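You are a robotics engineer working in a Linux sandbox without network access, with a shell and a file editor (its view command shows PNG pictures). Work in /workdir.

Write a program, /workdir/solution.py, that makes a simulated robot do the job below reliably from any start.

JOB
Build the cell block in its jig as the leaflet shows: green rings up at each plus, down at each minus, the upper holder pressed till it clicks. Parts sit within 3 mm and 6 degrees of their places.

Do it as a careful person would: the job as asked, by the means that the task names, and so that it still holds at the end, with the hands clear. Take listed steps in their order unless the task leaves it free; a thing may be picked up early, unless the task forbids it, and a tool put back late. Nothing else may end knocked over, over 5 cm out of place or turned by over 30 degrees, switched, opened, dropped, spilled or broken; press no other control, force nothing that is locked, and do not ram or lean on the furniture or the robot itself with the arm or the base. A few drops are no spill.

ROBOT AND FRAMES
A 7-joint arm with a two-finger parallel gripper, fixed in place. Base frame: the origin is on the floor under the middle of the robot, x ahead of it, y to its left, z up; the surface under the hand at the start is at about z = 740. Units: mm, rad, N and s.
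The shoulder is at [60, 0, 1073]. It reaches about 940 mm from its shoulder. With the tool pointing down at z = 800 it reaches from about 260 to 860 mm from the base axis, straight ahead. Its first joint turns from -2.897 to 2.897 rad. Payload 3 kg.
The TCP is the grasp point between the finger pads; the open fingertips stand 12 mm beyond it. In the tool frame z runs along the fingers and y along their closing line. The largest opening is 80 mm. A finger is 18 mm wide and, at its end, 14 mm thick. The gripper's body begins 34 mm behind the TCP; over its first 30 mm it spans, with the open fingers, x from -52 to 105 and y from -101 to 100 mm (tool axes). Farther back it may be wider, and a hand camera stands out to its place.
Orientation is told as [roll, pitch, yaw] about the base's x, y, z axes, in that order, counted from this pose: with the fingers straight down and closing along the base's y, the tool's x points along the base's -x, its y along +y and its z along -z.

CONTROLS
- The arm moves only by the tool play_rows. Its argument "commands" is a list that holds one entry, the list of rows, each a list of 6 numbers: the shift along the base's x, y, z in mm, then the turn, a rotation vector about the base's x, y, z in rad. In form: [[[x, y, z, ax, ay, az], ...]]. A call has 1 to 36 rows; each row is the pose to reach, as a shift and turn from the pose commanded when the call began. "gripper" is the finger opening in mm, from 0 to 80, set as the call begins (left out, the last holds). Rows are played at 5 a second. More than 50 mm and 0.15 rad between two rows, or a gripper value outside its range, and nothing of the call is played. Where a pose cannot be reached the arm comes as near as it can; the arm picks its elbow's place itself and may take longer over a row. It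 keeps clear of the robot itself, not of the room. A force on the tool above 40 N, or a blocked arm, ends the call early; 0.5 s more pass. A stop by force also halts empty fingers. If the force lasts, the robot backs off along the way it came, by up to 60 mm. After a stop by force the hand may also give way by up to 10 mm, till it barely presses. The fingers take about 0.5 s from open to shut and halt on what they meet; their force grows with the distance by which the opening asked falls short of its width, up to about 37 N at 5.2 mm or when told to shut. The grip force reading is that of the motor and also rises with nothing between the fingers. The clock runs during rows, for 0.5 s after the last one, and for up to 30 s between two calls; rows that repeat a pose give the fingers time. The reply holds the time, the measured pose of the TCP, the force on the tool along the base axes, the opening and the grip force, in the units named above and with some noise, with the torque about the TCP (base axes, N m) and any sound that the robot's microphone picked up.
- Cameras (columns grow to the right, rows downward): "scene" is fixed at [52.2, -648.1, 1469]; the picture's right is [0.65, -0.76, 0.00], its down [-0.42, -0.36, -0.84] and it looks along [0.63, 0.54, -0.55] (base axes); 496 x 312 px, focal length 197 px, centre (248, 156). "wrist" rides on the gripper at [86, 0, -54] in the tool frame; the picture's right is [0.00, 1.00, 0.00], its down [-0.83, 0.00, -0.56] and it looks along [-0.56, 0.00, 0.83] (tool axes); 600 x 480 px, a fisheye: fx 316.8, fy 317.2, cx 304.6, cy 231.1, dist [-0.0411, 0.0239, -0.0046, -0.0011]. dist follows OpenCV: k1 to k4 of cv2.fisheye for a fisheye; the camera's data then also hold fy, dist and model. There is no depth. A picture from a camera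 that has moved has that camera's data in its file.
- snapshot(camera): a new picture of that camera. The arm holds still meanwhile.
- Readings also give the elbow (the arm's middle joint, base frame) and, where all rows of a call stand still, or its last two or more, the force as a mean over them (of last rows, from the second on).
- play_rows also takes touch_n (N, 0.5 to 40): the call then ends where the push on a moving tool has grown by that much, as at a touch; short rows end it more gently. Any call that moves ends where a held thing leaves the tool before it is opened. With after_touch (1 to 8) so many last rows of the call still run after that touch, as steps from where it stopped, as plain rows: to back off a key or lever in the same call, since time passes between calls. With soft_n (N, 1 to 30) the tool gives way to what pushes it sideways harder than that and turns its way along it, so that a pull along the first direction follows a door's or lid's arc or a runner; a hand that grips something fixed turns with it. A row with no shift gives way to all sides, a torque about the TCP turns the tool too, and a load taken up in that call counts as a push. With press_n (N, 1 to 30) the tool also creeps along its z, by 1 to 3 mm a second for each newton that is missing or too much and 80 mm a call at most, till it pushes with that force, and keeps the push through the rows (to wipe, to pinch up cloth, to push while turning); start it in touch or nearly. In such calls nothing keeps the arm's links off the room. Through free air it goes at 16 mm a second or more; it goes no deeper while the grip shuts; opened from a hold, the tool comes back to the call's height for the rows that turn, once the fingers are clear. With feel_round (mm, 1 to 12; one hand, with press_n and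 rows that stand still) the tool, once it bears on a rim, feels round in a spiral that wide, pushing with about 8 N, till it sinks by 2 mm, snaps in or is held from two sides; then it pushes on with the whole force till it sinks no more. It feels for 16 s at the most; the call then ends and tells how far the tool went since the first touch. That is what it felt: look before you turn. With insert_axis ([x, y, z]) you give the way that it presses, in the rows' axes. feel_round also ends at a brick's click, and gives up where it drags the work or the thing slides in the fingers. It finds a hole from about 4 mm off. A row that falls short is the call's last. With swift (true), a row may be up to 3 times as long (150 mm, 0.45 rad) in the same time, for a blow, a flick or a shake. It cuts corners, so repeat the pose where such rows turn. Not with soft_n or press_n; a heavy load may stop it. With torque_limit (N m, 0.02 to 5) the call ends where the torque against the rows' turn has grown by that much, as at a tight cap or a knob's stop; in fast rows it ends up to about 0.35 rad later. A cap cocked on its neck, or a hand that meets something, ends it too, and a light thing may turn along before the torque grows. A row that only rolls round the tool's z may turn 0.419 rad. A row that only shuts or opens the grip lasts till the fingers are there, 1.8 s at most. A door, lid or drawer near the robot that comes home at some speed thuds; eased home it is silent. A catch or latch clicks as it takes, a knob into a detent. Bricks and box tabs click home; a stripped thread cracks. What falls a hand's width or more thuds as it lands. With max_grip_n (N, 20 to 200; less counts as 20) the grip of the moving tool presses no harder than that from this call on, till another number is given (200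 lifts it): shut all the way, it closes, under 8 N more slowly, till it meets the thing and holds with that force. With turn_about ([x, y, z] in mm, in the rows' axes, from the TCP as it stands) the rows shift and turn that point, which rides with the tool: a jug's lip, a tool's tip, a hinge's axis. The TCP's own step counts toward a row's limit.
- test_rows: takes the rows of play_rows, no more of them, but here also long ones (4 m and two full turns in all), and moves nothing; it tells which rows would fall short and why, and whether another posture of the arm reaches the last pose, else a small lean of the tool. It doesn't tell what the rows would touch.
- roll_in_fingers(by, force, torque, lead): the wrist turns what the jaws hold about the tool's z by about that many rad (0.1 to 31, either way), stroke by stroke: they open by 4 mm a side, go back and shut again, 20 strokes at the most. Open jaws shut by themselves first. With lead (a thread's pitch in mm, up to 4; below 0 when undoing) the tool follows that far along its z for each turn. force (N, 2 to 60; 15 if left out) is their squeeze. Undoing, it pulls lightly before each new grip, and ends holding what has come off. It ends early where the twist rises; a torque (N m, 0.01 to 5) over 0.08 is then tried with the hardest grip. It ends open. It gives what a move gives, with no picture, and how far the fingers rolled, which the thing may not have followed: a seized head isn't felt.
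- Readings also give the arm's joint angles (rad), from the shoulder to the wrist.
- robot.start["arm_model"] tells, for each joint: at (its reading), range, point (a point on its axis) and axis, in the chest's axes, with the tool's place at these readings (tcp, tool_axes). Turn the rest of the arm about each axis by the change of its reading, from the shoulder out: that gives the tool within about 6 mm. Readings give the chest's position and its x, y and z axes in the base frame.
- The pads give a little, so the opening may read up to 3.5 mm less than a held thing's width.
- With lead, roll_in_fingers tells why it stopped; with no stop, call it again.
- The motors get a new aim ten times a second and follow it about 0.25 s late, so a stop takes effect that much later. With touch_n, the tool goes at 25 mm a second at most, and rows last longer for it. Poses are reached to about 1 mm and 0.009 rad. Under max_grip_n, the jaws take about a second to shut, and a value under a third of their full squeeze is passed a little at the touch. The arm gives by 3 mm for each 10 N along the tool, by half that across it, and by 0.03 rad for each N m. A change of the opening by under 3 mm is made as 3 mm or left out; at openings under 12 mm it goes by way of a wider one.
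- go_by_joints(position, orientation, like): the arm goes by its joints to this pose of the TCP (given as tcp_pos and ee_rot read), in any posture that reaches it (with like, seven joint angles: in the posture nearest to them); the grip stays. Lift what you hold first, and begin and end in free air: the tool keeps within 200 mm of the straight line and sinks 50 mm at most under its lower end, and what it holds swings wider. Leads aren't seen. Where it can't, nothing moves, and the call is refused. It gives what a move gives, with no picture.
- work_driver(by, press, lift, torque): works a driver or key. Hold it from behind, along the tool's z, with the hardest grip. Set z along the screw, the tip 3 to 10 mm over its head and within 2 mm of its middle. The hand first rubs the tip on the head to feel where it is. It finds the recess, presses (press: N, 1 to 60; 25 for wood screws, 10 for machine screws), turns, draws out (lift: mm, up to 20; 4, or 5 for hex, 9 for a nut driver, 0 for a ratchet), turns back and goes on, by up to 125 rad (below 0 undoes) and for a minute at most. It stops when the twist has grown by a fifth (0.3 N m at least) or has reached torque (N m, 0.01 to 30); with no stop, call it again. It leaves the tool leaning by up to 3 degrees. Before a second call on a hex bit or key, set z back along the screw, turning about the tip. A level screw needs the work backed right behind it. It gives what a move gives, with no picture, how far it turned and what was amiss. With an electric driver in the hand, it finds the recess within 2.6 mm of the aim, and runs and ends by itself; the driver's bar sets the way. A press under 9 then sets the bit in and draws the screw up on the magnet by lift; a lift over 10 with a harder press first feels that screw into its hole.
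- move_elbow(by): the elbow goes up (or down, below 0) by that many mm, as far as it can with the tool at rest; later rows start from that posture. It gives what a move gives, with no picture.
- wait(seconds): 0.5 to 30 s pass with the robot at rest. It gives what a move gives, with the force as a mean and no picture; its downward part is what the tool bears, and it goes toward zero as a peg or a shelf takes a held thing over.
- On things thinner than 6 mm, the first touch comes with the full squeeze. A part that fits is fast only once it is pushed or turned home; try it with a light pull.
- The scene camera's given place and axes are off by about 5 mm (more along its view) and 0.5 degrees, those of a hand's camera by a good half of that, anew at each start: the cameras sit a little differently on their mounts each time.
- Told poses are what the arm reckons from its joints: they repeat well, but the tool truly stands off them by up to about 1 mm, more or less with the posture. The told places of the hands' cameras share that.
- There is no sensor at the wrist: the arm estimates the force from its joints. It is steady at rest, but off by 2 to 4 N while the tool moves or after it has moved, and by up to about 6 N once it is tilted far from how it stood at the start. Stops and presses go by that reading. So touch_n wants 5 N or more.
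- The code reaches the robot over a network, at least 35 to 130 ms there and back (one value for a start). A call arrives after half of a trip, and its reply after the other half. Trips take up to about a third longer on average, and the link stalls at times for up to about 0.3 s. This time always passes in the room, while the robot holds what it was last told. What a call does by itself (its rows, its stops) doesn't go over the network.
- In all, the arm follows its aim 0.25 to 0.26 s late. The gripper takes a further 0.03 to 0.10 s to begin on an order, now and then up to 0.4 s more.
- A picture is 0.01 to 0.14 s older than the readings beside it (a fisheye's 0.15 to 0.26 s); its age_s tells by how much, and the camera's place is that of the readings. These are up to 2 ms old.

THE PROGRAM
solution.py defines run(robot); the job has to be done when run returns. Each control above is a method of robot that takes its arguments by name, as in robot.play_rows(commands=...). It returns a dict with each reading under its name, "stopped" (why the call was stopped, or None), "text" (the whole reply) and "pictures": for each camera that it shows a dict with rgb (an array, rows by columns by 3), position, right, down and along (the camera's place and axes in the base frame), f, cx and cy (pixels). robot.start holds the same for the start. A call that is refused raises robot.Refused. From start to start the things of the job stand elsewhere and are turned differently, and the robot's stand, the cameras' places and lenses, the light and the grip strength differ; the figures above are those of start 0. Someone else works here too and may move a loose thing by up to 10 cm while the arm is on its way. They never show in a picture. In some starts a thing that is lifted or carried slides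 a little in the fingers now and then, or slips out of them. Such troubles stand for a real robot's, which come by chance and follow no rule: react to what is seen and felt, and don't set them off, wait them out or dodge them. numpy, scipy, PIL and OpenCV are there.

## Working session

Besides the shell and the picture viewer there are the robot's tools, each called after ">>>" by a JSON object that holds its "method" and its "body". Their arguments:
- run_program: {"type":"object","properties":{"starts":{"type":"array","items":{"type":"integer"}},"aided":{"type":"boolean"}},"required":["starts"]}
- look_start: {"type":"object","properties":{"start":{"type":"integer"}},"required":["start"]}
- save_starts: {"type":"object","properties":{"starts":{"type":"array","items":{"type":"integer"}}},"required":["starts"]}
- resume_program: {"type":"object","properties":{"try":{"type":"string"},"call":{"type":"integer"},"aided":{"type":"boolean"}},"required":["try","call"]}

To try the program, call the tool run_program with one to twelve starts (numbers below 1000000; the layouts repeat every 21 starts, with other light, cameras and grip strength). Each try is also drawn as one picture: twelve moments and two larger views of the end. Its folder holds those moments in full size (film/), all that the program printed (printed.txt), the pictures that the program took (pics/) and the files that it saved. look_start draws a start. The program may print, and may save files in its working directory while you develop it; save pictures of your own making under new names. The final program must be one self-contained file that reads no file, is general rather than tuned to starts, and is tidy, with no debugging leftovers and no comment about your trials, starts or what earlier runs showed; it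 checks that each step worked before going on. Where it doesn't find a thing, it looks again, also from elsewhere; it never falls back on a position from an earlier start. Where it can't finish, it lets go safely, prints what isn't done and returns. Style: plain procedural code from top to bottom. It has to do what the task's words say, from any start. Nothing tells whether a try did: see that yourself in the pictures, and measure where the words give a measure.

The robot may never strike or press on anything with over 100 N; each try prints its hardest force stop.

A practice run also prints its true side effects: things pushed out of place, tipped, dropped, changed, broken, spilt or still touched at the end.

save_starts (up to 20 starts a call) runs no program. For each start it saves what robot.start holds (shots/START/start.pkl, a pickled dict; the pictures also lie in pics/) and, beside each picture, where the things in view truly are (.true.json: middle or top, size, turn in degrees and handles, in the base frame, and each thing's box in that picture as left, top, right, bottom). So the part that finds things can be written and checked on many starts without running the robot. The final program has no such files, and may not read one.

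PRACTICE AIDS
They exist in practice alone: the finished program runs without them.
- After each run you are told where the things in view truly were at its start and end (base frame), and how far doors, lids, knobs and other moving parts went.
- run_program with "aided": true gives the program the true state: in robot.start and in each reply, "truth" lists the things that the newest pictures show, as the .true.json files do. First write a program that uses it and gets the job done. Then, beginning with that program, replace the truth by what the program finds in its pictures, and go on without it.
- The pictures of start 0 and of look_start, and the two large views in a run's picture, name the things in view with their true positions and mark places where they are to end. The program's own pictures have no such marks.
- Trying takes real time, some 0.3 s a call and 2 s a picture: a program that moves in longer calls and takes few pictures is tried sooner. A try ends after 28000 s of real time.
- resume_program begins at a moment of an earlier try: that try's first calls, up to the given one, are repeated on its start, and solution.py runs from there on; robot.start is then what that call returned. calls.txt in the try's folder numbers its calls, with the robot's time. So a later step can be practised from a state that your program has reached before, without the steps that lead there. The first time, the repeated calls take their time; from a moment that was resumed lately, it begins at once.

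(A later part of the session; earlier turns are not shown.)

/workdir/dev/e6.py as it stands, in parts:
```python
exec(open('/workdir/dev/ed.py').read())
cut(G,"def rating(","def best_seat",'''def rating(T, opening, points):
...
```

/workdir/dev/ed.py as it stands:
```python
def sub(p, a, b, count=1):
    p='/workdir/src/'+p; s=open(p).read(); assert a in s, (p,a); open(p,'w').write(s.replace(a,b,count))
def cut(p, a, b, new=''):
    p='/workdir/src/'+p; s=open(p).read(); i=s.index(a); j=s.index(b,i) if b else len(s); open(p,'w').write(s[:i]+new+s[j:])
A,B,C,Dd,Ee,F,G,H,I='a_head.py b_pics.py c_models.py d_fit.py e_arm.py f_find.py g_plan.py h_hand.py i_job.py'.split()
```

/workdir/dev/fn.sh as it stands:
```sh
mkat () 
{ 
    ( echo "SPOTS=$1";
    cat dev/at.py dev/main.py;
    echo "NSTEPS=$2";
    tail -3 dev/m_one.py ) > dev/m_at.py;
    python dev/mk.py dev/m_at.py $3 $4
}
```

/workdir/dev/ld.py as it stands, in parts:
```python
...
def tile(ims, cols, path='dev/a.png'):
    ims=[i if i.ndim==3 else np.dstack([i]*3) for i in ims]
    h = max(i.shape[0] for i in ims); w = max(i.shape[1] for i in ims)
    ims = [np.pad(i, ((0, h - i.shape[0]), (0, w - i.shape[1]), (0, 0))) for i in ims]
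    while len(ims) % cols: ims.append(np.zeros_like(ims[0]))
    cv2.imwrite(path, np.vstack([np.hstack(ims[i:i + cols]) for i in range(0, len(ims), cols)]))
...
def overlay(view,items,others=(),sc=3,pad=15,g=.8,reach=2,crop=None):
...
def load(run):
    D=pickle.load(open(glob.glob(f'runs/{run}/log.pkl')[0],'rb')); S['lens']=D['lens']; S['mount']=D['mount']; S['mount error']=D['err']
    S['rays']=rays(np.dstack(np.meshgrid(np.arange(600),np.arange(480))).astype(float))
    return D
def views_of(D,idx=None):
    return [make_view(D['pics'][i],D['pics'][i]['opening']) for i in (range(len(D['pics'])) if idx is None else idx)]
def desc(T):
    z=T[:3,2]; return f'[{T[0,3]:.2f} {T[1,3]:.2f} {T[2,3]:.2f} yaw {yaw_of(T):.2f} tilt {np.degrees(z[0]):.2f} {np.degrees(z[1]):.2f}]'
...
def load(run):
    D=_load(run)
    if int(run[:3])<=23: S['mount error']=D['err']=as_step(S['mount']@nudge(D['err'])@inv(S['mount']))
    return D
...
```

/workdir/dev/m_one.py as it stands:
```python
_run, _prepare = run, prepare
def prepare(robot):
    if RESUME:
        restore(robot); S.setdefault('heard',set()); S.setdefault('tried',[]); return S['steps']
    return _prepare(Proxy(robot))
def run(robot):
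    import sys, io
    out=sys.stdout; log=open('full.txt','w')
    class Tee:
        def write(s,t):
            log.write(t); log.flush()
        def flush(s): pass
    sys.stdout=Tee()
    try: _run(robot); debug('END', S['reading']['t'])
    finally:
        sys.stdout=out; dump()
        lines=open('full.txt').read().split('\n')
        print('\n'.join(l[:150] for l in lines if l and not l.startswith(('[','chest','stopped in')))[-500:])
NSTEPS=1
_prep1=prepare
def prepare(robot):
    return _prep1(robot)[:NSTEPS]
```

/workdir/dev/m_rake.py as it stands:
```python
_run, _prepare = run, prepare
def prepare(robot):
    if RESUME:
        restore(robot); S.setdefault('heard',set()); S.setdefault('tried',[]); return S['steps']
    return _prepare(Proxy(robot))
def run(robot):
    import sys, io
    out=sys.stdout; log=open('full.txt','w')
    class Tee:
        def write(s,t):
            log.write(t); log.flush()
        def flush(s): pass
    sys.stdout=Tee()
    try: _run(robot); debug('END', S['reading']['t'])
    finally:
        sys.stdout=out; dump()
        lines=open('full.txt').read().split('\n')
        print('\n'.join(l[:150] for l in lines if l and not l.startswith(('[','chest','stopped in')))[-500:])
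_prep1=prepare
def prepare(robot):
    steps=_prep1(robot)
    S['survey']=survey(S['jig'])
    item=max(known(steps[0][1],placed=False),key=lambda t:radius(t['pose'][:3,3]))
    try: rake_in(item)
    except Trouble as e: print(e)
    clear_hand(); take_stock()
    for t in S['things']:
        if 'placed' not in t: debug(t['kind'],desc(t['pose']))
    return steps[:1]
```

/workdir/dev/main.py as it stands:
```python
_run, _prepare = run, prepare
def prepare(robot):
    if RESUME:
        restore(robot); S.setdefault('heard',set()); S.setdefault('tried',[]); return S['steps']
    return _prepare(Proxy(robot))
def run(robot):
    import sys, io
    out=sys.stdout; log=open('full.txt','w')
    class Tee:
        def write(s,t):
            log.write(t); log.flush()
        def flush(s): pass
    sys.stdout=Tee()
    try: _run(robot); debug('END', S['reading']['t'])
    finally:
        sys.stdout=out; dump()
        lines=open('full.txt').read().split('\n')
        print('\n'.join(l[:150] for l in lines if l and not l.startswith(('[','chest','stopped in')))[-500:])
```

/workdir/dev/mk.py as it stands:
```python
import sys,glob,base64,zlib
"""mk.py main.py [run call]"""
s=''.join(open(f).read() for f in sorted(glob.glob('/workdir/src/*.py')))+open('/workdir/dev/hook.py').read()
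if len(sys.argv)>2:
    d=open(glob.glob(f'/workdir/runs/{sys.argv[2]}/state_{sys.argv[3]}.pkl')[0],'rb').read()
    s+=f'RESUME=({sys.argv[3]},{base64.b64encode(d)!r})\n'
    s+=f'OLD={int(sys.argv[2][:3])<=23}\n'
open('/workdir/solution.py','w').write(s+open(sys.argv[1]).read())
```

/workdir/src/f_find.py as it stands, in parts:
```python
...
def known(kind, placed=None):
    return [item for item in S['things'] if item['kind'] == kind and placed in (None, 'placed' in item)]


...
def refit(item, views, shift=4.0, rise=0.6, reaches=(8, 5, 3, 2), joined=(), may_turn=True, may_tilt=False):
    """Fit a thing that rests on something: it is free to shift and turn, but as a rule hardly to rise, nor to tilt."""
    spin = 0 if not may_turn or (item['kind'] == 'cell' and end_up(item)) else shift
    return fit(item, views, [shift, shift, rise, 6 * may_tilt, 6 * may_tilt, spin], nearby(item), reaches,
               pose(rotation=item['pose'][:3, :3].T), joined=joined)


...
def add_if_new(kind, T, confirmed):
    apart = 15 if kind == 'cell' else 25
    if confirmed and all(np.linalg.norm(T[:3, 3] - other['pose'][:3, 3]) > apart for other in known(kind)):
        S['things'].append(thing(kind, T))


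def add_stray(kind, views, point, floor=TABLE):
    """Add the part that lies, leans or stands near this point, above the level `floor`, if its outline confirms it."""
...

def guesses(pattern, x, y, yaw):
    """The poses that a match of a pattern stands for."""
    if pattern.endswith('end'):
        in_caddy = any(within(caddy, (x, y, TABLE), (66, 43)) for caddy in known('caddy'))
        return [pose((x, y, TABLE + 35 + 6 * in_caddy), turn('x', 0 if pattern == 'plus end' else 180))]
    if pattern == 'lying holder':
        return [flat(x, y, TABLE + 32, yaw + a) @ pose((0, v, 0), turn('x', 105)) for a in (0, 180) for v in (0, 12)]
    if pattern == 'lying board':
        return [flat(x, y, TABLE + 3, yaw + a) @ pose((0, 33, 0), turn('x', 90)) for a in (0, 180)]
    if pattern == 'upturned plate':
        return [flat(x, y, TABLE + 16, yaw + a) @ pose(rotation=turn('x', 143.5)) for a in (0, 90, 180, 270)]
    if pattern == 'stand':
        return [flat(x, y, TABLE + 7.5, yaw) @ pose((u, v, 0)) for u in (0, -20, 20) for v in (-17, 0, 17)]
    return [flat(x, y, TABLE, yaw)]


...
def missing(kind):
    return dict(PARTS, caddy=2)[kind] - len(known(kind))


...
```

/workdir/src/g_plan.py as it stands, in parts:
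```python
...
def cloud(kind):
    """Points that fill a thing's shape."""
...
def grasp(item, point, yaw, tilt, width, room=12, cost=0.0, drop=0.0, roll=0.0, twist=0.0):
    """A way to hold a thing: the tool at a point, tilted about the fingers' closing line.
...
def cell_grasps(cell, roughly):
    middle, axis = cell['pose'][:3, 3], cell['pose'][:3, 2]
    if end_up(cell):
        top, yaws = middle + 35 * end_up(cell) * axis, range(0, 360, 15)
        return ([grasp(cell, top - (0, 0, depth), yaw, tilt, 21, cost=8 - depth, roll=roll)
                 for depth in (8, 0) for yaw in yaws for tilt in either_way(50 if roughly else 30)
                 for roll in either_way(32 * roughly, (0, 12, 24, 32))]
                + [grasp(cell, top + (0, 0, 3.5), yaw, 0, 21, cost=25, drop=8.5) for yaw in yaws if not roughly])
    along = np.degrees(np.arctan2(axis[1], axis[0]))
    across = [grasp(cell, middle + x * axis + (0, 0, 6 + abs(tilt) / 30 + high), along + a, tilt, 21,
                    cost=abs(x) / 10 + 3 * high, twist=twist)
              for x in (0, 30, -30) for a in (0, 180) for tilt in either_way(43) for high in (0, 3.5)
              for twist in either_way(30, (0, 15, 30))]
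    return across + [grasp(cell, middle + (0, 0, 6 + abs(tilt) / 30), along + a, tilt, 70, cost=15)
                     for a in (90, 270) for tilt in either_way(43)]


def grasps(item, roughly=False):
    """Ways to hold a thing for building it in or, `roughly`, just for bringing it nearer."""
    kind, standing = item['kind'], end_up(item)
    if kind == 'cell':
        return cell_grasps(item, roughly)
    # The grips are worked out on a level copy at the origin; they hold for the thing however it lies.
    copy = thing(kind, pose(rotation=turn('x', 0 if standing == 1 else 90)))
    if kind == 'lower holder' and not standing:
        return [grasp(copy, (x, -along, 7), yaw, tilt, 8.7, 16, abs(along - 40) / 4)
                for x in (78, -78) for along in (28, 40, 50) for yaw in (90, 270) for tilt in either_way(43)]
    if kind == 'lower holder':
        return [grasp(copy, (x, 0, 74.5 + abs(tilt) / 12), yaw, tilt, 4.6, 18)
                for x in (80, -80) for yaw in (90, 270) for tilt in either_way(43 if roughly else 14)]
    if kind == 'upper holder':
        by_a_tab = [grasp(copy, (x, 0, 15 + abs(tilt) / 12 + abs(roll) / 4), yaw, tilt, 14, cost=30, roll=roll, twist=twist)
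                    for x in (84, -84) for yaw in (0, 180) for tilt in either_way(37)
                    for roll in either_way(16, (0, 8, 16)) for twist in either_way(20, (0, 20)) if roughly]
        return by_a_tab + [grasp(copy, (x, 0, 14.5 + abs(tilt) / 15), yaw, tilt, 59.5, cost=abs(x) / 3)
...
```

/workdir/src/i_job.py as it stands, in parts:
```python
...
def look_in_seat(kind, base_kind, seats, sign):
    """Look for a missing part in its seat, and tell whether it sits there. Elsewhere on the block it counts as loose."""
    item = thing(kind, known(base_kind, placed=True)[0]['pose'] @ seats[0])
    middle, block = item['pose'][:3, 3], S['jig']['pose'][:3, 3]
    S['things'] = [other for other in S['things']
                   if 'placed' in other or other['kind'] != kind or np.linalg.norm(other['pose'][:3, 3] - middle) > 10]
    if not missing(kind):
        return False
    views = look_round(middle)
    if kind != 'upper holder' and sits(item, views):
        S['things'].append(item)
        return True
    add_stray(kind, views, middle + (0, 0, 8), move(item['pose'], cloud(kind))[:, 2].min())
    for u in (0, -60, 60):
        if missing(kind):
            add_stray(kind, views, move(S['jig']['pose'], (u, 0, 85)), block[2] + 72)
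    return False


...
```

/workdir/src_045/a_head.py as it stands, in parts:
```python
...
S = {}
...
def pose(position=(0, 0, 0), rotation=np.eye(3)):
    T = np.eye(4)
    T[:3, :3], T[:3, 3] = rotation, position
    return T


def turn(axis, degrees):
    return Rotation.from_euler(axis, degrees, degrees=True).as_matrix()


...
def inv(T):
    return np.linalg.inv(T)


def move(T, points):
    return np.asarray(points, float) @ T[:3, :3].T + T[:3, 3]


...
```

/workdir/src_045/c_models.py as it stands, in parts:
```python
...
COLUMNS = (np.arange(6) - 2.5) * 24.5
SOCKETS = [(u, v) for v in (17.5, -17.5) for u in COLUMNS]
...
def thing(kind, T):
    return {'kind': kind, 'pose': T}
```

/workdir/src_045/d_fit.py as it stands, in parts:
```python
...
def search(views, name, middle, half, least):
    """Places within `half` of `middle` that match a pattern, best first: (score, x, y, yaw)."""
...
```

```bash
cd /workdir && grep -v -E "\] (locate|grip|base|settled|CHECKPOINT|straight|STEP) " runs/048_start85/full.txt | cut -c1-170 | head -60; python dev/mk.py dev/m_rake.py 045_start78 382
```

```text
[67 p8] nearer cell [677.02 377.03 781.02] [60.  0. -0.] [0. 0. 0.] [393.83 286.64 775.  ]
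[75 p10] pick cell [ 0.21 -0.37 -0.06 -0.    0.17  0.01] width 20.8 43.8
[81 p11] landed [-0.47 -0.06 -0.66 -0.1   0.14 -0.28] [0.1, -1.5, 2.4]
[83 p11] nearer cell [721.31 424.67 781.78] [60.  0. -0.] [0. 0. 0.] [520.67 318.4  775.  ]
[94 p13] pick cell [ 0.11 -0.41  0.28 -0.    0.17  0.01] width 20.8 43.4
[100 p14] landed [-0.16 -0.21  1.22 -0.13  0.09 -0.31] [0.7, 0.9, 2.8]
[102 p14] nearer cell [724.79 332.98 782.35] [60.  0. -0.] [0. 0. 0.] [ 527.03 -110.83  775.  ]
[109 p16] pick cell [ 0.21 -0.16  0.03  0.    0.23 -0.1 ] width 21.0 44.3
[115 p17] landed [ 0.05 -0.37  0.77 -0.28  0.16 -0.09] [1.4, -0.1, 3.1]
[117 p17] rake cell [930.85 -107.47 774.54 yaw 0.00 tilt 0.00 0.00] [701.05 332.08 763.42 yaw -87.92 tilt -1.04 28.63] 16
[126 p19] pick caddy [ 0.1   0.12 -0.77  0.06 -0.31 -0.09] width 74.8 44.4
[132 p19] landed [-0.27 -0.49 -0.06 -0.13 -0.43 -0.05] [0.6, -1.1, 4.3]
[133 p20] raking [904.35 -136.43 815.99 yaw 7.97 tilt 11.80 1.65] [864.50 -142.50 848.90 yaw -171.98 tilt 18.21 2.68] [0.6, -1.1, 4.3]
[135 p21] raked [804.90 -135.20 847.40 yaw -171.86 tilt 17.63 2.52] [1.7, -1.7, -2.6]
[140 p21] landed [0.54 0.37 0.75 0.21 0.11 0.16] [1.0, -1.2, 0.7]
[169 p33] stray [ 898.18 -103.43  765.  ] cell [897.44 -105.08 750.08 yaw -96.20 tilt -56.98 5.90] [0.29, 0.53, 0.47, 0.29, 0.5, 0.36]
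[169 p33] leaflet [849.07 188.90 740.00 yaw -102.00 tilt 28.02 -5.96]
[169 p33] caddy [698.84 377.07 740.04 yaw 92.11 tilt 0.00 0.00]
[169 p33] caddy [744.12 -208.10 739.81 yaw 103.56 tilt 0.00 0.00]
[169 p33] cell [801.04 -101.86 775.73 yaw 0.00 tilt 0.00 0.00]
[169 p33] cell [501.51 427.33 774.87 yaw 0.00 tilt 0.00 0.00]
[169 p33] cell [582.20 284.84 775.19 yaw 0.00 tilt 0.00 0.00]
[169 p33] cell [697.29 485.10 776.00 yaw 0.00 tilt 0.00 0.00]
[169 p33] cell [722.10 -213.72 780.58 yaw 0.00 tilt 0.00 0.00]
[169 p33] cell [394.09 287.58 775.39 yaw 0.00 tilt 0.00 -0.00]
[169 p33] cell [526.38 -110.99 776.02 yaw 0.00 tilt 0.00 -0.00]
[169 p33] cell [520.16 317.31 776.04 yaw 0.00 tilt 0.00 -0.00]
[169 p33] cell [777.35 -247.64 781.93 yaw 0.00 tilt 0.00 -0.00]
[169 p33] cell [733.08 -258.61 782.48 yaw 0.00 tilt 0.00 -0.00]
[169 p33] cell [711.18 -169.39 781.91 yaw 0.00 tilt 0.00 -0.00]
[169 p33] upper holder [710.60 -23.26 740.51 yaw 69.60 tilt 0.00 0.00]
[169 p33] plate [587.04 -207.66 740.41 yaw 147.06 tilt 0.00 0.00]
[169 p33] plate [540.70 -350.06 738.99 yaw 101.60 tilt 0.00 0.00]
[169 p33] plate [472.40 -245.73 740.10 yaw 132.01 tilt 0.00 0.00]
[169 p33] board [555.49 574.41 747.18 yaw 14.61 tilt 0.00 0.00]
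[169 p33] stand [555.49 574.41 739.68 yaw 14.61 tilt 0.00 0.00]
[169 p33] cell [897.44 -105.08 750.08 yaw -96.20 tilt -56.98 5.90]
[169 p33] PART cell [697.29 485.1  776.  ] [60.    6.06 -3.5 ] [ 0.  0. 27.]
[176 p35] pick cell [ 0.46  0.28  0.09 -0.01  0.18 -0.1 ] width 21.0 43.8
[186 p36] down [-0.22 -0.17  0.46 -0.22  0.02 -0.35] [0.1, 0.0, 0.9]
[190 p37] placed [ 1.42 -1.12  1.52] [0. 0. 0.] 0.85
The cell block is built.
[193 p37] END 403.6
```

>>> {"method": "resume_program", "body": {"try": "045_start78", "call": 382}}

```text
start 78: the program ran to its end; ended at 948 s after 102 calls; force stops 1, the hardest at 40 N; side effects: none; picture: runs/049_start78/film.png
truly, at the start (base frame, mm): black lower holder middle [727.0, -335.0, 776.0], turned 87.0 degrees; green sensing board middle [852.0, 22.0, 781.0], turned -76.0 degrees; banded cell middle [496.0, -630.0, 775.0], turned -149.0 degrees; banded cell middle [292.0, -501.0, 775.0], turned 42.0 degrees; banded cell middle [421.0, -604.0, 781.0], turned 71.0 degrees; banded cell middle [387.0, -573.0, 781.0], turned 24.0 degrees; banded cell middle [574.0, -507.0, 775.0], turned -107.0 degrees; banded cell middle [688.0, -184.0, 775.0], turned -79.0 degrees; banded cell middle [449.0, -506.0, 781.0], turned -164.0 degrees; banded cell middle [837.0, -259.0, 781.0], turned 147.0 degrees; banded cell middle [752.0, -57.0, 775.0], turned -156.0 degrees; banded cell middle [838.0, -193.0, 781.0], turned 6.0 degrees; banded cell middle [903.0, -194.0, 781.0], turned -41.0 degrees; tabbed nickel plate middle [372.0, -399.0, 750.0], turned 20.0 degrees; tabbed nickel plate middle [230.0, -579.0, 750.0], turned -36.0 degrees; tabbed nickel plate middle [222.0, -695.0, 750.0], turned -33.0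 degrees
truly, at the end (base frame, mm): black lower holder middle [562.0, -280.0, 786.0], turned 45.0 degrees; green sensing board middle [562.0, -280.0, 785.0], turned -135.0 degrees; banded cell middle [583.0, -284.0, 788.0], turned -120.0 degrees; banded cell middle [524.0, -294.0, 788.0], turned 103.0 degrees; banded cell middle [576.0, -242.0, 788.0], turned 118.0 degrees; banded cell middle [541.0, -276.0, 788.0], turned 69.0 degrees; banded cell middle [549.0, -319.0, 788.0], turned -92.0 degrees; banded cell middle [559.0, -259.0, 788.0], turned -109.0 degrees; banded cell middle [506.0, -311.0, 788.0], turned 121.0 degrees; banded cell middle [566.0, -301.0, 788.0], turned -169.0 degrees; banded cell middle [618.0, -250.0, 788.0], turned 144.0 degrees; banded cell middle [594.0, -224.0, 788.0], turned 158.0 degrees; banded cell middle [531.0, -336.0, 788.0], turned 18.0 degrees; banded cell middle [601.0, -267.0, 788.0], turned -159.0 degrees; tabbed nickel plate middle [372.0, -399.0, 750.0], turned 20.0 degrees; tabbed nickel plate middle [230.0, -579.0, 750.0], turned -36.0 degrees
the upper holder is out of reach
The cell block is built.
```

```bash
cd /workdir && grep -v -E "\] (locate|grip|base|settled|CHECKPOINT|straight|STEP|press) " runs/049_start78/full.txt | cut -c1-170 | head -40
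```

```text
the upper holder is out of reach
[421 p17] leaflet [764.49 -444.18 740.00 yaw -132.00 tilt 21.29 -19.17]
[421 p17] caddy [433.79 -554.64 740.04 yaw 47.55 tilt 0.00 0.00]
[421 p17] caddy [851.98 -209.31 739.13 yaw 45.25 tilt 0.00 0.00]
[421 p17] upper holder [549.34 -430.46 739.24 yaw 41.84 tilt 0.00 0.00]
[421 p17] plate [229.42 -579.14 739.36 yaw 144.07 tilt 0.00 0.00]
[421 p17] plate [370.60 -398.03 740.33 yaw 20.42 tilt 0.00 0.00]
[421 p17] plate [220.83 -695.26 739.66 yaw 147.01 tilt 0.00 0.00]
[421 p17] stand [850.71 22.00 741.59 yaw 103.91 tilt 0.00 0.00]
[423 p18] nearer upper holder [ 549.34 -430.46  739.24] [41.84  4.67 -5.22] [ 0. -0.  0.] [697.42 -57.36 740.  ]
[433 p20] pick upper holder [-0.42 -0.12 -0.28  0.11 -0.05 -0.07] width 59.5 45.0
[438 p20] landed [-0.41 -0.58  0.15  0.12 -0.06  0.03] [-1.8, 0.8, 2.6]
[440 p20] PART upper holder [697.42 -57.36 740.  ] [30.  0.  0.] [-0.   0.  14.5]
[450 p22] pick upper holder [-0.05  0.12 -0.44  0.06  0.    0.28] width 59.5 45.0
[460 p23] down [-0.66 -0.78 -6.03  0.28 -0.06  0.13] [-0.7, 3.2, 5.2]
[462 p23] down [-0.12  0.51 -3.63 -0.24  0.34  0.01] [-1.3, 3.2, 13.9]
[466 p24] resting [-0.14  0.26  4.81] 0.9
[478 p24] >> stopped in row 3: the force on the tool passed its limit at  {'heard': 'snap'} [561.0, -280.1, 837.2]
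[481 p25] placed [ 1.31 -0.58  0.25] [0.   0.   0.17] 0.95
The cell block is built.
[484 p25] END 947.9
```

```bash
cd /workdir && grep -B9 -A6 "the arm stopped: out of reach" runs/045_start76/full.txt | cut -c1-170; echo; grep -B8 -A12 "upper holder: the arm stopped" runs/045_start84/full.txt | cut -c1-170; echo; grep -B6 -A8 "not in the fingers" runs/045_start81/full.txt | cut -c1-170
```

```text
[169 p40] down [-0.25  0.    0.36  0.09 -0.07  0.22] [-0.7, -4.0, 0.0]
[173 p41] placed [-0.61 -0.31  1.6 ] [ 0.  0. -0.] 0.86
[173 p41] CHECKPOINT 
[173 p41] STEP plus cell in the near row, column 5
[173 p41] nearer cell [654.3  474.55 749.52] [-42.67  14.91  16.18] [-0. -0.  0.] [515.28 390.79 750.26]
[175 p42] locate cell [-0.1  -0.49 -0.61] 0.88
[177 p43] propped cell [654.36 473.59 749.52 yaw 46.64 tilt -41.96 39.01] 0.6382978723404256 0.7894736842105263
[177 p43] locate cell [ 0.17 -0.47  0.61] 0.69
[177 p43] locate cell [-0.01  0.11  0.2 ] 0.78
plus cell in the near row, column 5: the arm stopped: out of reach
[205 p55] stray [650.19 472.47 765.  ] cell [654.37 474.44 750.05 yaw -132.77 tilt -42.10 38.86] [0.37, 0.78, 0.34, 0.32, 0.51, 0.45]
[205 p55] CHECKPOINT stock
[205 p55] STEP plus cell in the near row, column 5
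[205 p55] nearer cell [654.37 474.44 750.05] [-42.71  14.92  16.17] [0. 0. 0.] [515.28 390.79 750.29]
[208 p56] locate cell [-0.1  -0.18 -0.79] 0.89
[210 p57] locate cell [ 0.46 -0.68 -0.22] 0.72

[513 p111] placed [0.11 0.97 0.34] [0.   0.   0.12] 0.77
[513 p111] CHECKPOINT 
[513 p111] STEP upper holder
[515 p112] base [-0.13  0.5   1.18  0.    0.    0.03] 0.77
[515 p112] PART upper holder [746.24 117.82 740.39] [68.21  0.    0.  ] [-0.   0.  14.5]
[517 p113] locate upper holder [ 0.09 -0.53  0.56] 0.99
[519 p114] locate upper holder [-0.16  0.36 -0.62] 0.94
[519 p114] locate upper holder [ 0.09 -0.04  0.09] 0.97
upper holder: the arm stopped: stopped in row 6: the force on the tool changed by as much as was asked; the commanded pose now lies on the row's line, as far along as the
[545 p123] CHECKPOINT stock
[545 p123] STEP upper holder
[547 p124] base [-0.19 -0.18  1.01  0.    0.    0.01] 0.77
[547 p124] PART upper holder [760.3  198.85 740.2 ] [68.54  0.    0.  ] [-0.   0.  14.5]
[549 p125] locate upper holder [-0.13 -0.44  0.91] 0.95
[551 p126] locate upper holder [-0.28  0.26 -1.02] 0.88
[551 p126] locate upper holder [ 0.18 -0.05  0.38] 0.87
[555 p126] pick upper holder [ 0.38 -0.18 -0.23  0.11 -0.11  0.15] width 59.5 37.8
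[558 p127] grip [-0.33  0.09  1.04  0.06  0.27 -0.26] [0.75, 0.89, 0.83, 0.81, 0.81, 0.83, 0.02, 0.81, 0.83, 0.83, -0.01]
[558 p127] base [ 0.24 -0.45  0.53  0.    0.    0.  ] 0.75
[561 p127] settled [-0.01  0.07  0.3   0.    0.09  0.19] [-0.7, -1.4, 0.5]
[562 p127] down [-1.44 -0.32 -4.29 -0.06  0.09  0.07] [-1.7, -1.8, 2.2]

[49 p18] PART cell [827.17 405.1  774.75] [180.  -0. -30.] [-0. -0. 27.]
[52 p19] locate cell [-0.79  0.01  0.57] 0.77
[54 p20] locate cell [ 0.58 -0.16  0.29] 0.64
[54 p20] locate cell [-0.23  0.09 -1.  ] 0.7
[61 p20] pick cell [-0.08 -0.36  0.31 -0.1   0.42 -0.03] width 20.8 33.6
[65 p21] grip [-5.08 -0.09  3.62  1.27 -3.41  0.79] [0.18, 0.19, 0.13, 0.14, 0.27, 0.1, 0.08, 0.09, 0.17, 0.16, 0.17]
plus cell in the far row, column 1: the cell is not in the fingers as it should be
[69 p22] grip [ 2.48  0.11  0.    0.49 -0.13  0.3 ] [0.79, 0.66, 0.6, 0.54, 0.46, 0.41, 0.22, 0.35, 0.49, 0.6, 0.67]
[76 p22] landed [ 0.54 -0.26 -0.46 -0.23  0.04 -0.04] [-1.3, -2.2, 5.7]
[81 p22] straight [0.754, -0.197, 0.042, 2.431, 0.016, 0.908, -0.014] [0.25 0.17 0.  ]
[99 p31] CHECKPOINT stock
[99 p31] STEP plus cell in the far row, column 1
[99 p31] PART cell [ 873.12 -102.86  774.45] [ 30.     7.   -12.12] [-0. -0. 27.]
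[101 p32] locate cell [ 0.8  -0.31  0.51] 0.83
[103 p33] locate cell [-0.07 -0.23  0.24] 0.88
```

```bash
cd /workdir && cat > dev/t96.py <<'E'
exec(open('dev/ld.py').read())
import re,zlib
R={}
for r in sorted(glob.glob('runs/02[3-9]_start*')+glob.glob('runs/031_*')+glob.glob('runs/045_*')):
    try: L=open(r+'/full.txt').read().split('\n'); st=pickle.loads(zlib.decompress(open(glob.glob(r+'/state_*')[0],'rb').read()))
    except: continue
    for i,l in enumerate(L):
        k=re.search(r'the (.*) slipped',l)
        if k:
            for j in range(i-1,max(i-4,0),-1):
                m=re.search(r'\[(\d+) p.*left the tool.*\[([-\d.]+), ([-\d.]+), ([-\d.]+)\]',L[j])
                if m:
                    p=np.array(m.groups()[1:],float); q=move(inv(st['jig']['pose']),p)
                    R.setdefault(k.group(1),[]).append(tuple(int(x) for x in q)); break
for k,v in R.items(): print(k,len(v),v)
E
python dev/t96.py; grep -n -E "STEP|stray|slipped|CHECKPOINT" runs/044_start72/full.txt | tail -22 | cut -c1-150
```

```text
lower holder 4 [(-146, 29, 171), (-110, 77, 93), (-107, 94, 172), (-108, 72, 171)]
far row, column 2: the cell 2 [(-343, 124, 92), (-71, 15, 171)]
board 12 [(-160, -105, 172), (-337, -145, 172), (-227, -194, 171), (-204, -153, 171), (-209, -170, 30), (-57, -47, 171), (-174, -111, 171), (106, -47, 171), (375, -87, 171), (-293, -127, 84), (-91, -26, 171), (-307, -87, 172)]
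plate 9 [(307, -16, 172), (106, -136, 32), (326, 8, 171), (463, 7, 170), (494, -16, 171), (323, 59, 171), (196, -48, 171), (194, -22, 136), (85, -14, 172)]
near row, column 4: the cell 2 [(123, 19, 171), (255, 83, 94)]
far row, column 1: the cell 3 [(-254, 233, 87), (282, 274, 77), (-161, 37, 171)]
far row, column 3: the cell 2 [(319, 161, 166), (297, 127, 172)]
near row, column 6: the cell 7 [(-214, -48, 171), (-279, -153, 171), (-288, -145, 34), (-253, -120, 171), (17, -39, 172), (172, -51, 171), (92, 0, 171)]
far row, column 5: the cell 2 [(-164, -22, 171), (240, 190, 171)]
upper holder 2 [(-289, -187, 31), (50, 95, 171)]
near row, column 5: the cell 4 [(-243, -84, 34), (-240, -92, 171), (-241, -185, 78), (347, -35, 78)]
far row, column 4: the cell 4 [(-51, 35, 171), (-231, 142, 84), (-228, 146, 85), (-82, 36, 171)]
near row, column 1: the cell 1 [(-164, -23, 78)]
near row, column 2: the cell 4 [(-89, -2, 171), (278, 53, 171), (343, 138, 95), (344, 130, 95)]
near row, column 3: the cell 2 [(-172, -20, 170), (-73, -49, 171)]
far row, column 6: the cell 1 [(-255, 134, 83)]
198:[896 p211] stray [946.18  96.65 765.  ] cell [923.35 121.51 795.82 yaw -160.49 tilt 16.39 53.82] [0.23, 0.27, 0.22, 0.22, 0.25, 0.26]
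200:[902 p214] stray [578.1   38.43 795.11] cell [583.22 99.00 826.53 yaw 71.56 tilt 54.26 -18.41] [0.08, 0.13, 0.13, 0.03, 0.04, 0.1]
201:[902 p214] stray [595.06 100.69 833.41] cell [594.13 110.61 816.20 yaw -55.36 tilt -22.70 -49.90] [0.12, 0.16, 0.04, 0.13, 0.11, 0.16]
202:[902 p214] stray [595.05 160.69 833.41] cell [605.97 137.75 806.46 yaw 174.70 tilt 15.18 54.07] [0.17, 0.19, 0.28, 0.1, 0.12, 0.16]
203:[902 p214] stray [595.07  40.69 833.41] cell [584.95 85.15 816.94 yaw 102.55 tilt 57.04 5.38] [0.15, 0.32, 0.14, 0.12, 0.17, 0.12]
204:[902 p214] CHECKPOINT stock
205:[902 p214] STEP minus cell in the near row, column 6
207:[929 p226] stray [944.18  98.65 765.  ] cell [924.99 121.10 793.52 yaw 158.38 tilt 5.91 52.36] [0.19, 0.27, 0.26, 0.19, 0.23, 0.29]
209:[935 p229] stray [578.1   38.43 795.11] cell [587.20 100.06 827.72 yaw 83.03 tilt -56.93 3.61] [0.07, 0.12, 0.08, 0.09, 0.11, 0.12]
210:[935 p229] stray [595.06 100.69 833.41] cell [598.41 82.36 807.72 yaw -144.29 tilt 53.08 13.27] [0.1, 0.2, 0.12, 0.04, 0.08, 0.11]
211:[935 p229] stray [595.05 160.69 833.41] cell [598.03 112.53 817.68 yaw -173.93 tilt -9.76 -56.41] [0.09, 0.1, 0.08, 0.18, 0.16, 0.18]
212:[935 p229] stray [595.07  40.69 833.41] cell [585.70 83.39 823.01 yaw -80.91 tilt 54.61 9.85] [0.17, 0.23, 0.14, 0.09, 0.07, 0.09]
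213:[935 p229] CHECKPOINT stock
214:[935 p229] STEP minus cell in the near row, column 6
216:[962 p241] stray [950.18 122.65 765.  ] cell [923.19 121.42 795.87 yaw -112.61 tilt 16.06 53.85] [0.28, 0.21, 0.17, 0.26, 0.24, 0.19]
217:[968 p244] stray [946.18 102.65 765.  ] cell [922.86 121.43 796.98 yaw -145.60 tilt 15.59 53.76] [0.25, 0.26, 0.19, 0.18, 0.25, 0.23]
219:[974 p247] stray [578.1   38.43 795.11] cell [575.56 78.41 800.94 yaw 91.75 tilt -54.70 -3.98] [0.08, 0.11, 0.07, 0.1, 0.14, 0.07]
220:[974 p247] stray [595.06 100.69 833.41] cell [586.62 129.40 822.35 yaw -61.22 tilt 52.96 17.81] [0.12, 0.22, 0.18, 0.08, 0.08, 0.07]
221:[974 p247] stray [595.05 160.69 833.41] cell [591.41 117.66 816.10 yaw 165.60 tilt -15.68 -55.01] [0.23, 0.3, 0.17, 0.1, 0.21, 0.12]
222:[974 p247] stray [595.07  40.69 833.41] cell [588.23 97.28 832.49 yaw 144.36 tilt -36.69 16.47] [0.1, 0.18, 0.11, 0.09, 0.2, 0.15]
223:[974 p247] CHECKPOINT stock
224:[974 p247] STEP minus cell in the near row, column 6
```

```bash
cd /workdir && cat > dev/t97.py <<'E'
exec(open('dev/ld.py').read())
import zlib
for run,state,idx in (('044_start72',902,(212,213,214)),('044_start72',935,(227,228,229)),('045_start75',367,(89,90,91)),('045_start75',402,(104,105,106))):
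    D=load(run); S.update(pickle.loads(zlib.decompress(open(f'runs/{run}/state_{state}.pkl','rb').read())))
    V=views_of(D,idx); h=known('lower holder')[0]['pose']; t=time.time()
    R=[refit(thing('cell',h@pose((u,0,50.3),turn('x',f))),V,2.0,reaches=(5,3,2)) for u in COLUMNS[1:]-12.25 for f in (0,180)]
    print(run,np.array([s for T,s in R]),desc(max(R,key=lambda r:r[1])[0]),round(time.time()-t,1))
    if state==902: tile([overlay(v,[thing('cell',max(R,key=lambda r:r[1])[0])],S['things'],sc=4,pad=40) for v in V],3)
E
python dev/t97.py
```

```text
044_start72 [0.05 0.   0.06 0.1  0.15 0.84 0.08 0.1  0.07 0.1 ] [595.18 100.31 800.20 yaw -90.13 tilt -0.00 0.00] 1.0
044_start72 [0.07 0.06 0.08 0.14 0.15 0.84 0.1  0.11 0.06 0.12] [595.24 100.41 799.89 yaw -90.13 tilt -0.00 0.00] 1.0
045_start75 [0.08 0.   0.   0.08 0.11 0.04 0.04 0.08 0.09 0.08] [596.83 98.47 800.50 yaw -90.04 tilt 0.00 0.00] 1.0
045_start75 [0.05 0.   0.05 0.1  0.1  0.06 0.04 0.06 0.07 0.06] [596.04 121.36 801.89 yaw -90.04 tilt -0.00 0.00] 1.0
```

View /workdir/dev/a.png

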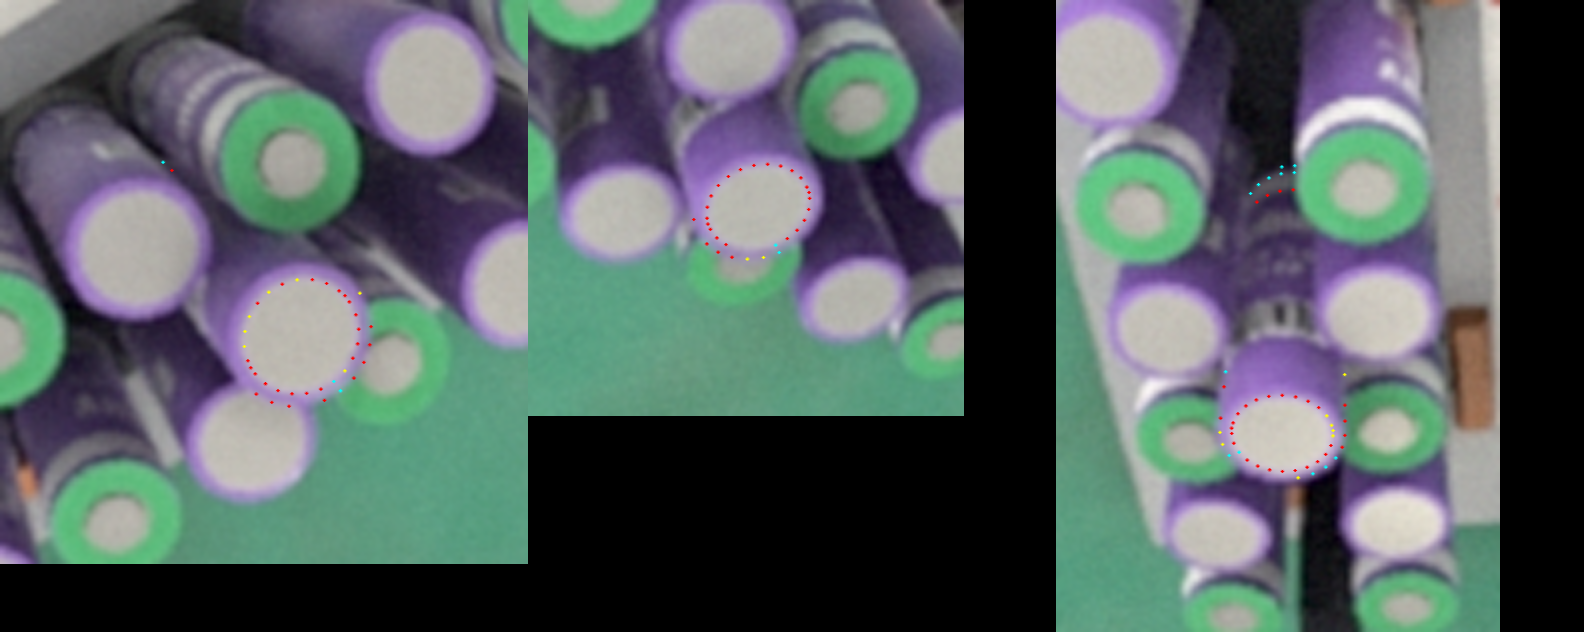

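```bash
cd /workdir && cat > /tmp/e.py <<'E'
exec(open('/workdir/dev/ed.py').read())
sub(G,"""                + [grasp(cell, top + (0, 0, 3.5), yaw, 0, 21, cost=25, drop=8.5) for yaw in yaws if not roughly])""",
"""                + [grasp(cell, top + (0, 0, 3.5), yaw, 0, 21, cost=25 + 70 * roughly, drop=8.5) for yaw in yaws])""")
sub(F,"""def guesses(pattern""",'''def add_cells_in_the_block(views):
    """Add the cells that have fallen upright into a socket, or between four sockets."""
    holder = known('lower holder', placed=True)[0]['pose']
    places = [(u, v, 36.9) for u, v in SOCKETS] + [(u - 12.25, 0, 50.3) for u in COLUMNS[1:]]
    for place, flip in product(places, (0, 180)):
        T, share = refit(thing('cell', holder @ pose(place, turn('x', flip))), views, 2.0, reaches=(5, 3, 2))
        add_if_new('cell', T, share > 0.6 and missing('cell'))


def guesses(pattern''')
sub(I,"""    add_stray(kind, views, middle + (0, 0, 8), move(item['pose'], cloud(kind))[:, 2].min())
    for u in (0, -60, 60):
        if missing(kind):
            add_stray(kind, views, move(S['jig']['pose'], (u, 0, 85)), block[2] + 72)
""","""    if kind == 'cell':
        add_cells_in_the_block(views)
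    on_top = [(move(S['jig']['pose'], (u, 0, 85)), block[2] + 72) for u in (0, -60, 60)]
    for point, floor in [(middle + (0, 0, 8), move(item['pose'], cloud(kind))[:, 2].min())] + on_top:
        if missing(kind):
            add_stray(kind, views, point, floor)
""")
E
python /tmp/e.py; grep -n CHECKPOINT runs/044_start72/full.txt | sed -n 1,12p; cat dev/at.py; python dev/mk.py dev/m_one.py 044_start72 634; ls runs/044_start72/state_*
```

```text
1:[289 p-1] CHECKPOINT 
12:[328 p13] CHECKPOINT stock
24:[349 p17] CHECKPOINT 
35:[393 p34] CHECKPOINT stock
47:[414 p38] CHECKPOINT 
73:[487 p61] CHECKPOINT stock
100:[550 p71] CHECKPOINT 
130:[634 p94] CHECKPOINT stock
139:[667 p109] CHECKPOINT stock
148:[700 p124] CHECKPOINT stock
157:[733 p139] CHECKPOINT stock
167:[768 p154] CHECKPOINT stock
# dev only: lets go of things over given places of the jig, to practise the recovery
_hover_over, _do_step = hover_over, do_step
ARMED=[False]
def do_step(*a):
    ARMED[0]=True
    return _do_step(*a)
def hover_over(item, base, seats):
    if ARMED[0] and SPOTS:
        ARMED[0]=False; spot=SPOTS.pop(0)
        if spot is not None:
            u,v,a=spot
            _, seat = best_seat(item['hold'], [base['pose'] @ s for s in seats], obstacles(base['pose'][:3, 3], item))
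            T=seat@inv(item['grip']); T=pose(np.r_[move(S['jig']['pose'],(u,v,0))[:2],920], turn('z',a)@T[:3,:3])
            travel(T); debug('FORCED DROP',item['kind'],spot)
            S['held']=None; fingers(min(80,max(item['hold']['width']+8,14)))
            raise Trouble(f"the {item['kind']} was dropped on purpose")
    return _hover_over(item, base, seats)
runs/044_start72/state_289.pkl
runs/044_start72/state_328.pkl
runs/044_start72/state_349.pkl
runs/044_start72/state_393.pkl
runs/044_start72/state_414.pkl
runs/044_start72/state_487.pkl
runs/044_start72/state_550.pkl
runs/044_start72/state_634.pkl
runs/044_start72/state_667.pkl
runs/044_start72/state_700.pkl
runs/044_start72/state_733.pkl
runs/044_start72/state_768.pkl
runs/044_start72/state_801.pkl
runs/044_start72/state_834.pkl
runs/044_start72/state_867.pkl
runs/044_start72/state_902.pkl
runs/044_start72/state_935.pkl
runs/044_start72/state_974.pkl
```

```bash
cd /workdir && . dev/fn.sh; mkat "[None,(10,10,30),(-20,15,20),(95,-14,20),(30,-45,0),(-40,45,40)]" 6 044_start72 634
```

```text
(no output)
```

>>> {"method": "resume_program", "body": {"try": "044_start72", "call": 634}}

```text
start 72: the program ran to its end; ended at 1867 s after 287 calls; force stops 1, the hardest at 40 N; side effects: none; picture: runs/050_start72/film.png
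truly, at the start (base frame, mm): black lower holder middle [732.0, 199.0, 776.0], turned -77.0 degrees; green sensing board middle [739.0, 525.0, 781.0], turned 21.0 degrees; banded cell middle [870.0, -182.0, 775.0], turned -3.0 degrees; banded cell middle [667.0, -211.0, 781.0], turned -33.0 degrees; banded cell middle [708.0, -262.0, 781.0], turned 108.0 degrees; banded cell middle [662.0, -257.0, 781.0], turned 61.0 degrees; banded cell middle [810.0, -81.0, 775.0], turned 173.0 degrees; banded cell middle [703.0, 340.0, 775.0], turned -9.0 degrees; banded cell middle [672.0, -165.0, 781.0], turned -127.0 degrees; banded cell middle [630.0, 345.0, 781.0], turned -176.0 degrees; banded cell middle [794.0, 336.0, 775.0], turned -98.0 degrees; banded cell middle [597.0, 443.0, 781.0], turned -51.0 degrees; banded cell middle [591.0, 397.0, 781.0], turned 43.0 degrees; banded cell middle [643.0, 437.0, 781.0], turned -4.0 degrees; tabbed nickel plate middle [526.0, -131.0, 750.0], turned -135.0 degrees; tabbed nickel plate middle [580.0, -260.0, 750.0], turned 15.0 degrees
truly, at the end (base frame, mm): black lower holder middle [595.0, 99.0, 786.0], turned -90.0 degrees; banded cell middle [613.0, 161.0, 787.0], turned 118.0 degrees; banded cell middle [578.0, 62.0, 787.0], turned -87.0 degrees; banded cell middle [613.0, 87.0, 787.0], turned -175.0 degrees; banded cell middle [578.0, 87.0, 787.0], turned 11.0 degrees; banded cell middle [613.0, 63.0, 787.0], turned -170.0 degrees; banded cell middle [578.0, 161.0, 787.0], turned -39.0 degrees; banded cell middle [578.0, 136.0, 787.0], turned -23.0 degrees; banded cell middle [578.0, 38.0, 787.0], turned -19.0 degrees; banded cell middle [613.0, 112.0, 787.0], turned -113.0 degrees; banded cell middle [578.0,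 112.0, 787.0], turned -66.0 degrees; banded cell middle [613.0, 38.0, 787.0], turned 72.0 degrees; banded cell middle [613.0, 136.0, 787.0], turned 25.0 degrees; tabbed nickel plate middle [526.0, -131.0, 750.0], turned -135.0 degrees; tabbed nickel plate middle [580.0, -260.0, 750.0], turned 15.0 degrees; tabbed nickel plate middle [713.0, -336.0, 750.0], turned -79.0 degrees
minus cell in the near row, column 6: no cell was found
board: the board was dropped on purpose
board: the board could not be gripped and has been dragged into the open
upper holder: the upper holder was dropped on purpose
The cell block is built.
```

```bash
cd /workdir && grep -v -E "\] (locate|grip|base|settled|straight|press|down|threaded) " runs/050_start72/full.txt | cut -c1-150 | head -90
```

```text
[634 p-1] CHECKPOINT 
[634 p-1] STEP minus cell in the near row, column 6
minus cell in the near row, column 6: no cell was found
[661 p11] placed [-1.38 -2.15  3.02] [ 0. -0.  0.] 0.05
[661 p11] nearer cell [595.12 100.26 800.18] [ 0. -0. 14.] [0. 0. 0.] [399.68 445.21 775.  ]
[668 p13] pick cell [-0.21 -0.38 -0.09 -0.11  0.09  0.  ] width 19.9 36.7
[678 p14] landed [ 0.02 -0.01  0.12  0.02 -0.02 -0.03] [-1.1, -1.5, 3.8]
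[680 p14] CHECKPOINT stock
[680 p14] STEP minus cell in the near row, column 6
[680 p14] PART cell [399.68 445.21 775.  ] [60.  0. -0.] [  0.   -0.  -38.5]
[687 p16] pick cell [ 0.1   0.31 -0.67  0.11  0.    0.13] width 19.7 36.7
[701 p18] placed [ 0.56 -0.31  1.12] [-0.  0. -0.] 0.91
[701 p18] CHECKPOINT 
[701 p18] STEP board
[705 p20] inspect [ 0.01  0.26 -0.06  0.63  0.    0.03] [ 0.16  0.03 -6.98 -0.63  0.    0.03]
[705 p20] PART board [739.92 525.71 747.5 ] [ 20.66   4.94 -13.1 ] [-25.     0.    67.17]
[715 p22] pick board [ 0.29 -0.78  0.03  0.04 -0.21  0.16] width 0.7 37.4
[724 p22] landed [-0.57 -0.32  0.21  0.03 -0.    0.11] [-1.1, -1.6, 4.1]
[728 p22] pick board [ 0.2  -0.07 -0.5  -0.17 -0.06 -0.11] width 0.7 37.0
[730 p22] FORCED DROP board (10, 10, 30)
board: the board was dropped on purpose
[752 p31] propped board [549.52 57.77 757.11 yaw -93.91 tilt -55.77 4.23] 0.40782122905027934 0.635036496350365
[752 p31] CHECKPOINT stock
[752 p31] STEP board
[752 p31] drag board [515.48 60.04 768.56 yaw 180.00 tilt 14.83 0.00] [-68.94 -57.85   0.  ]
[754 p31] touch [515.50 59.00 765.60 yaw -180.00 tilt 14.84 0.23] [-2.3, -1.3, 0.4]
[755 p31] dragged [447.80 2.00 756.40 yaw -179.89 tilt 15.01 0.32] [-0.7, 0.6, 8.4]
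board: the board could not be gripped and has been dragged into the open
[776 p40] CHECKPOINT stock
[776 p40] STEP board
[778 p40] PART board [499.17  13.   742.56] [87.61  0.    0.  ] [40. 11. 33.]
[788 p42] pick board [ 0.24  0.4   2.34  0.17 -0.   -0.28] width 64.8 37.2
[793 p42] landed [-0.64  0.04 -0.73  0.   -0.11  0.19] [-4.1, -0.7, 3.3]
[804 p43] pick board [-0.18 -0.02  0.24 -0.2   0.11  0.05] width 1.0 37.2
[810 p43] landed [ 0.01 -0.52 -8.14  0.11  0.12 -0.01] [-1.3, -0.4, 0.6]
[817 p43] pick board [-1.19  0.08  0.2   0.11  0.17 -0.01] width 0.7 36.9
[820 p44] board [ 0.   -0.36  0.   -0.56 -0.   -0.08] 0.79 overhang 0.5999999999999943
[830 p45] overhang -0.4000000000000057
[834 p46] placed [ 0.64 -3.08  3.33] [0.  0.  0.2] 0.76
[842 p50] placed [0.53 1.06 0.15] [0.   0.   0.09] 0.72
[842 p50] CHECKPOINT 
[842 p50] STEP upper holder
[844 p51] PART upper holder [758.21   7.06 739.44] [0.61 0.   0.  ] [-0.   0.  14.5]
[852 p53] pick upper holder [ 0.41  0.25  0.17  0.17 -0.29  0.23] width 59.8 36.5
[854 p53] FORCED DROP upper holder (-20, 15, 20)
upper holder: the upper holder was dropped on purpose
[882 p65] stray [650.66 130.73 765.  ] upper holder [610.39 121.00 822.67 yaw 110.12 tilt 1.01 -0.41] [0.75, 0.75, 0.75, 0.48, 0.49, 0.44]
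[882 p65] CHECKPOINT stock
[882 p65] STEP upper holder
[884 p66] PART upper holder [610.39 121.   822.67] [110.13   0.41   1.01] [-0.   0.  14.5]
[893 p68] pick upper holder [ 0.1   0.44  0.   -0.1  -0.36  0.33] width 59.8 37.4
[907 p70] resting [1.22 0.69 5.24] 0.89
[915 p70] >> stopped in row 3: the force on the tool passed its limit at  {'heard': 'snap'} [595.6, 100.2, 837.3]
[918 p71] placed [-0.34  0.08  0.31] [0.   0.   0.01] 0.93
The cell block is built.
[921 p71] END 1866.5
```

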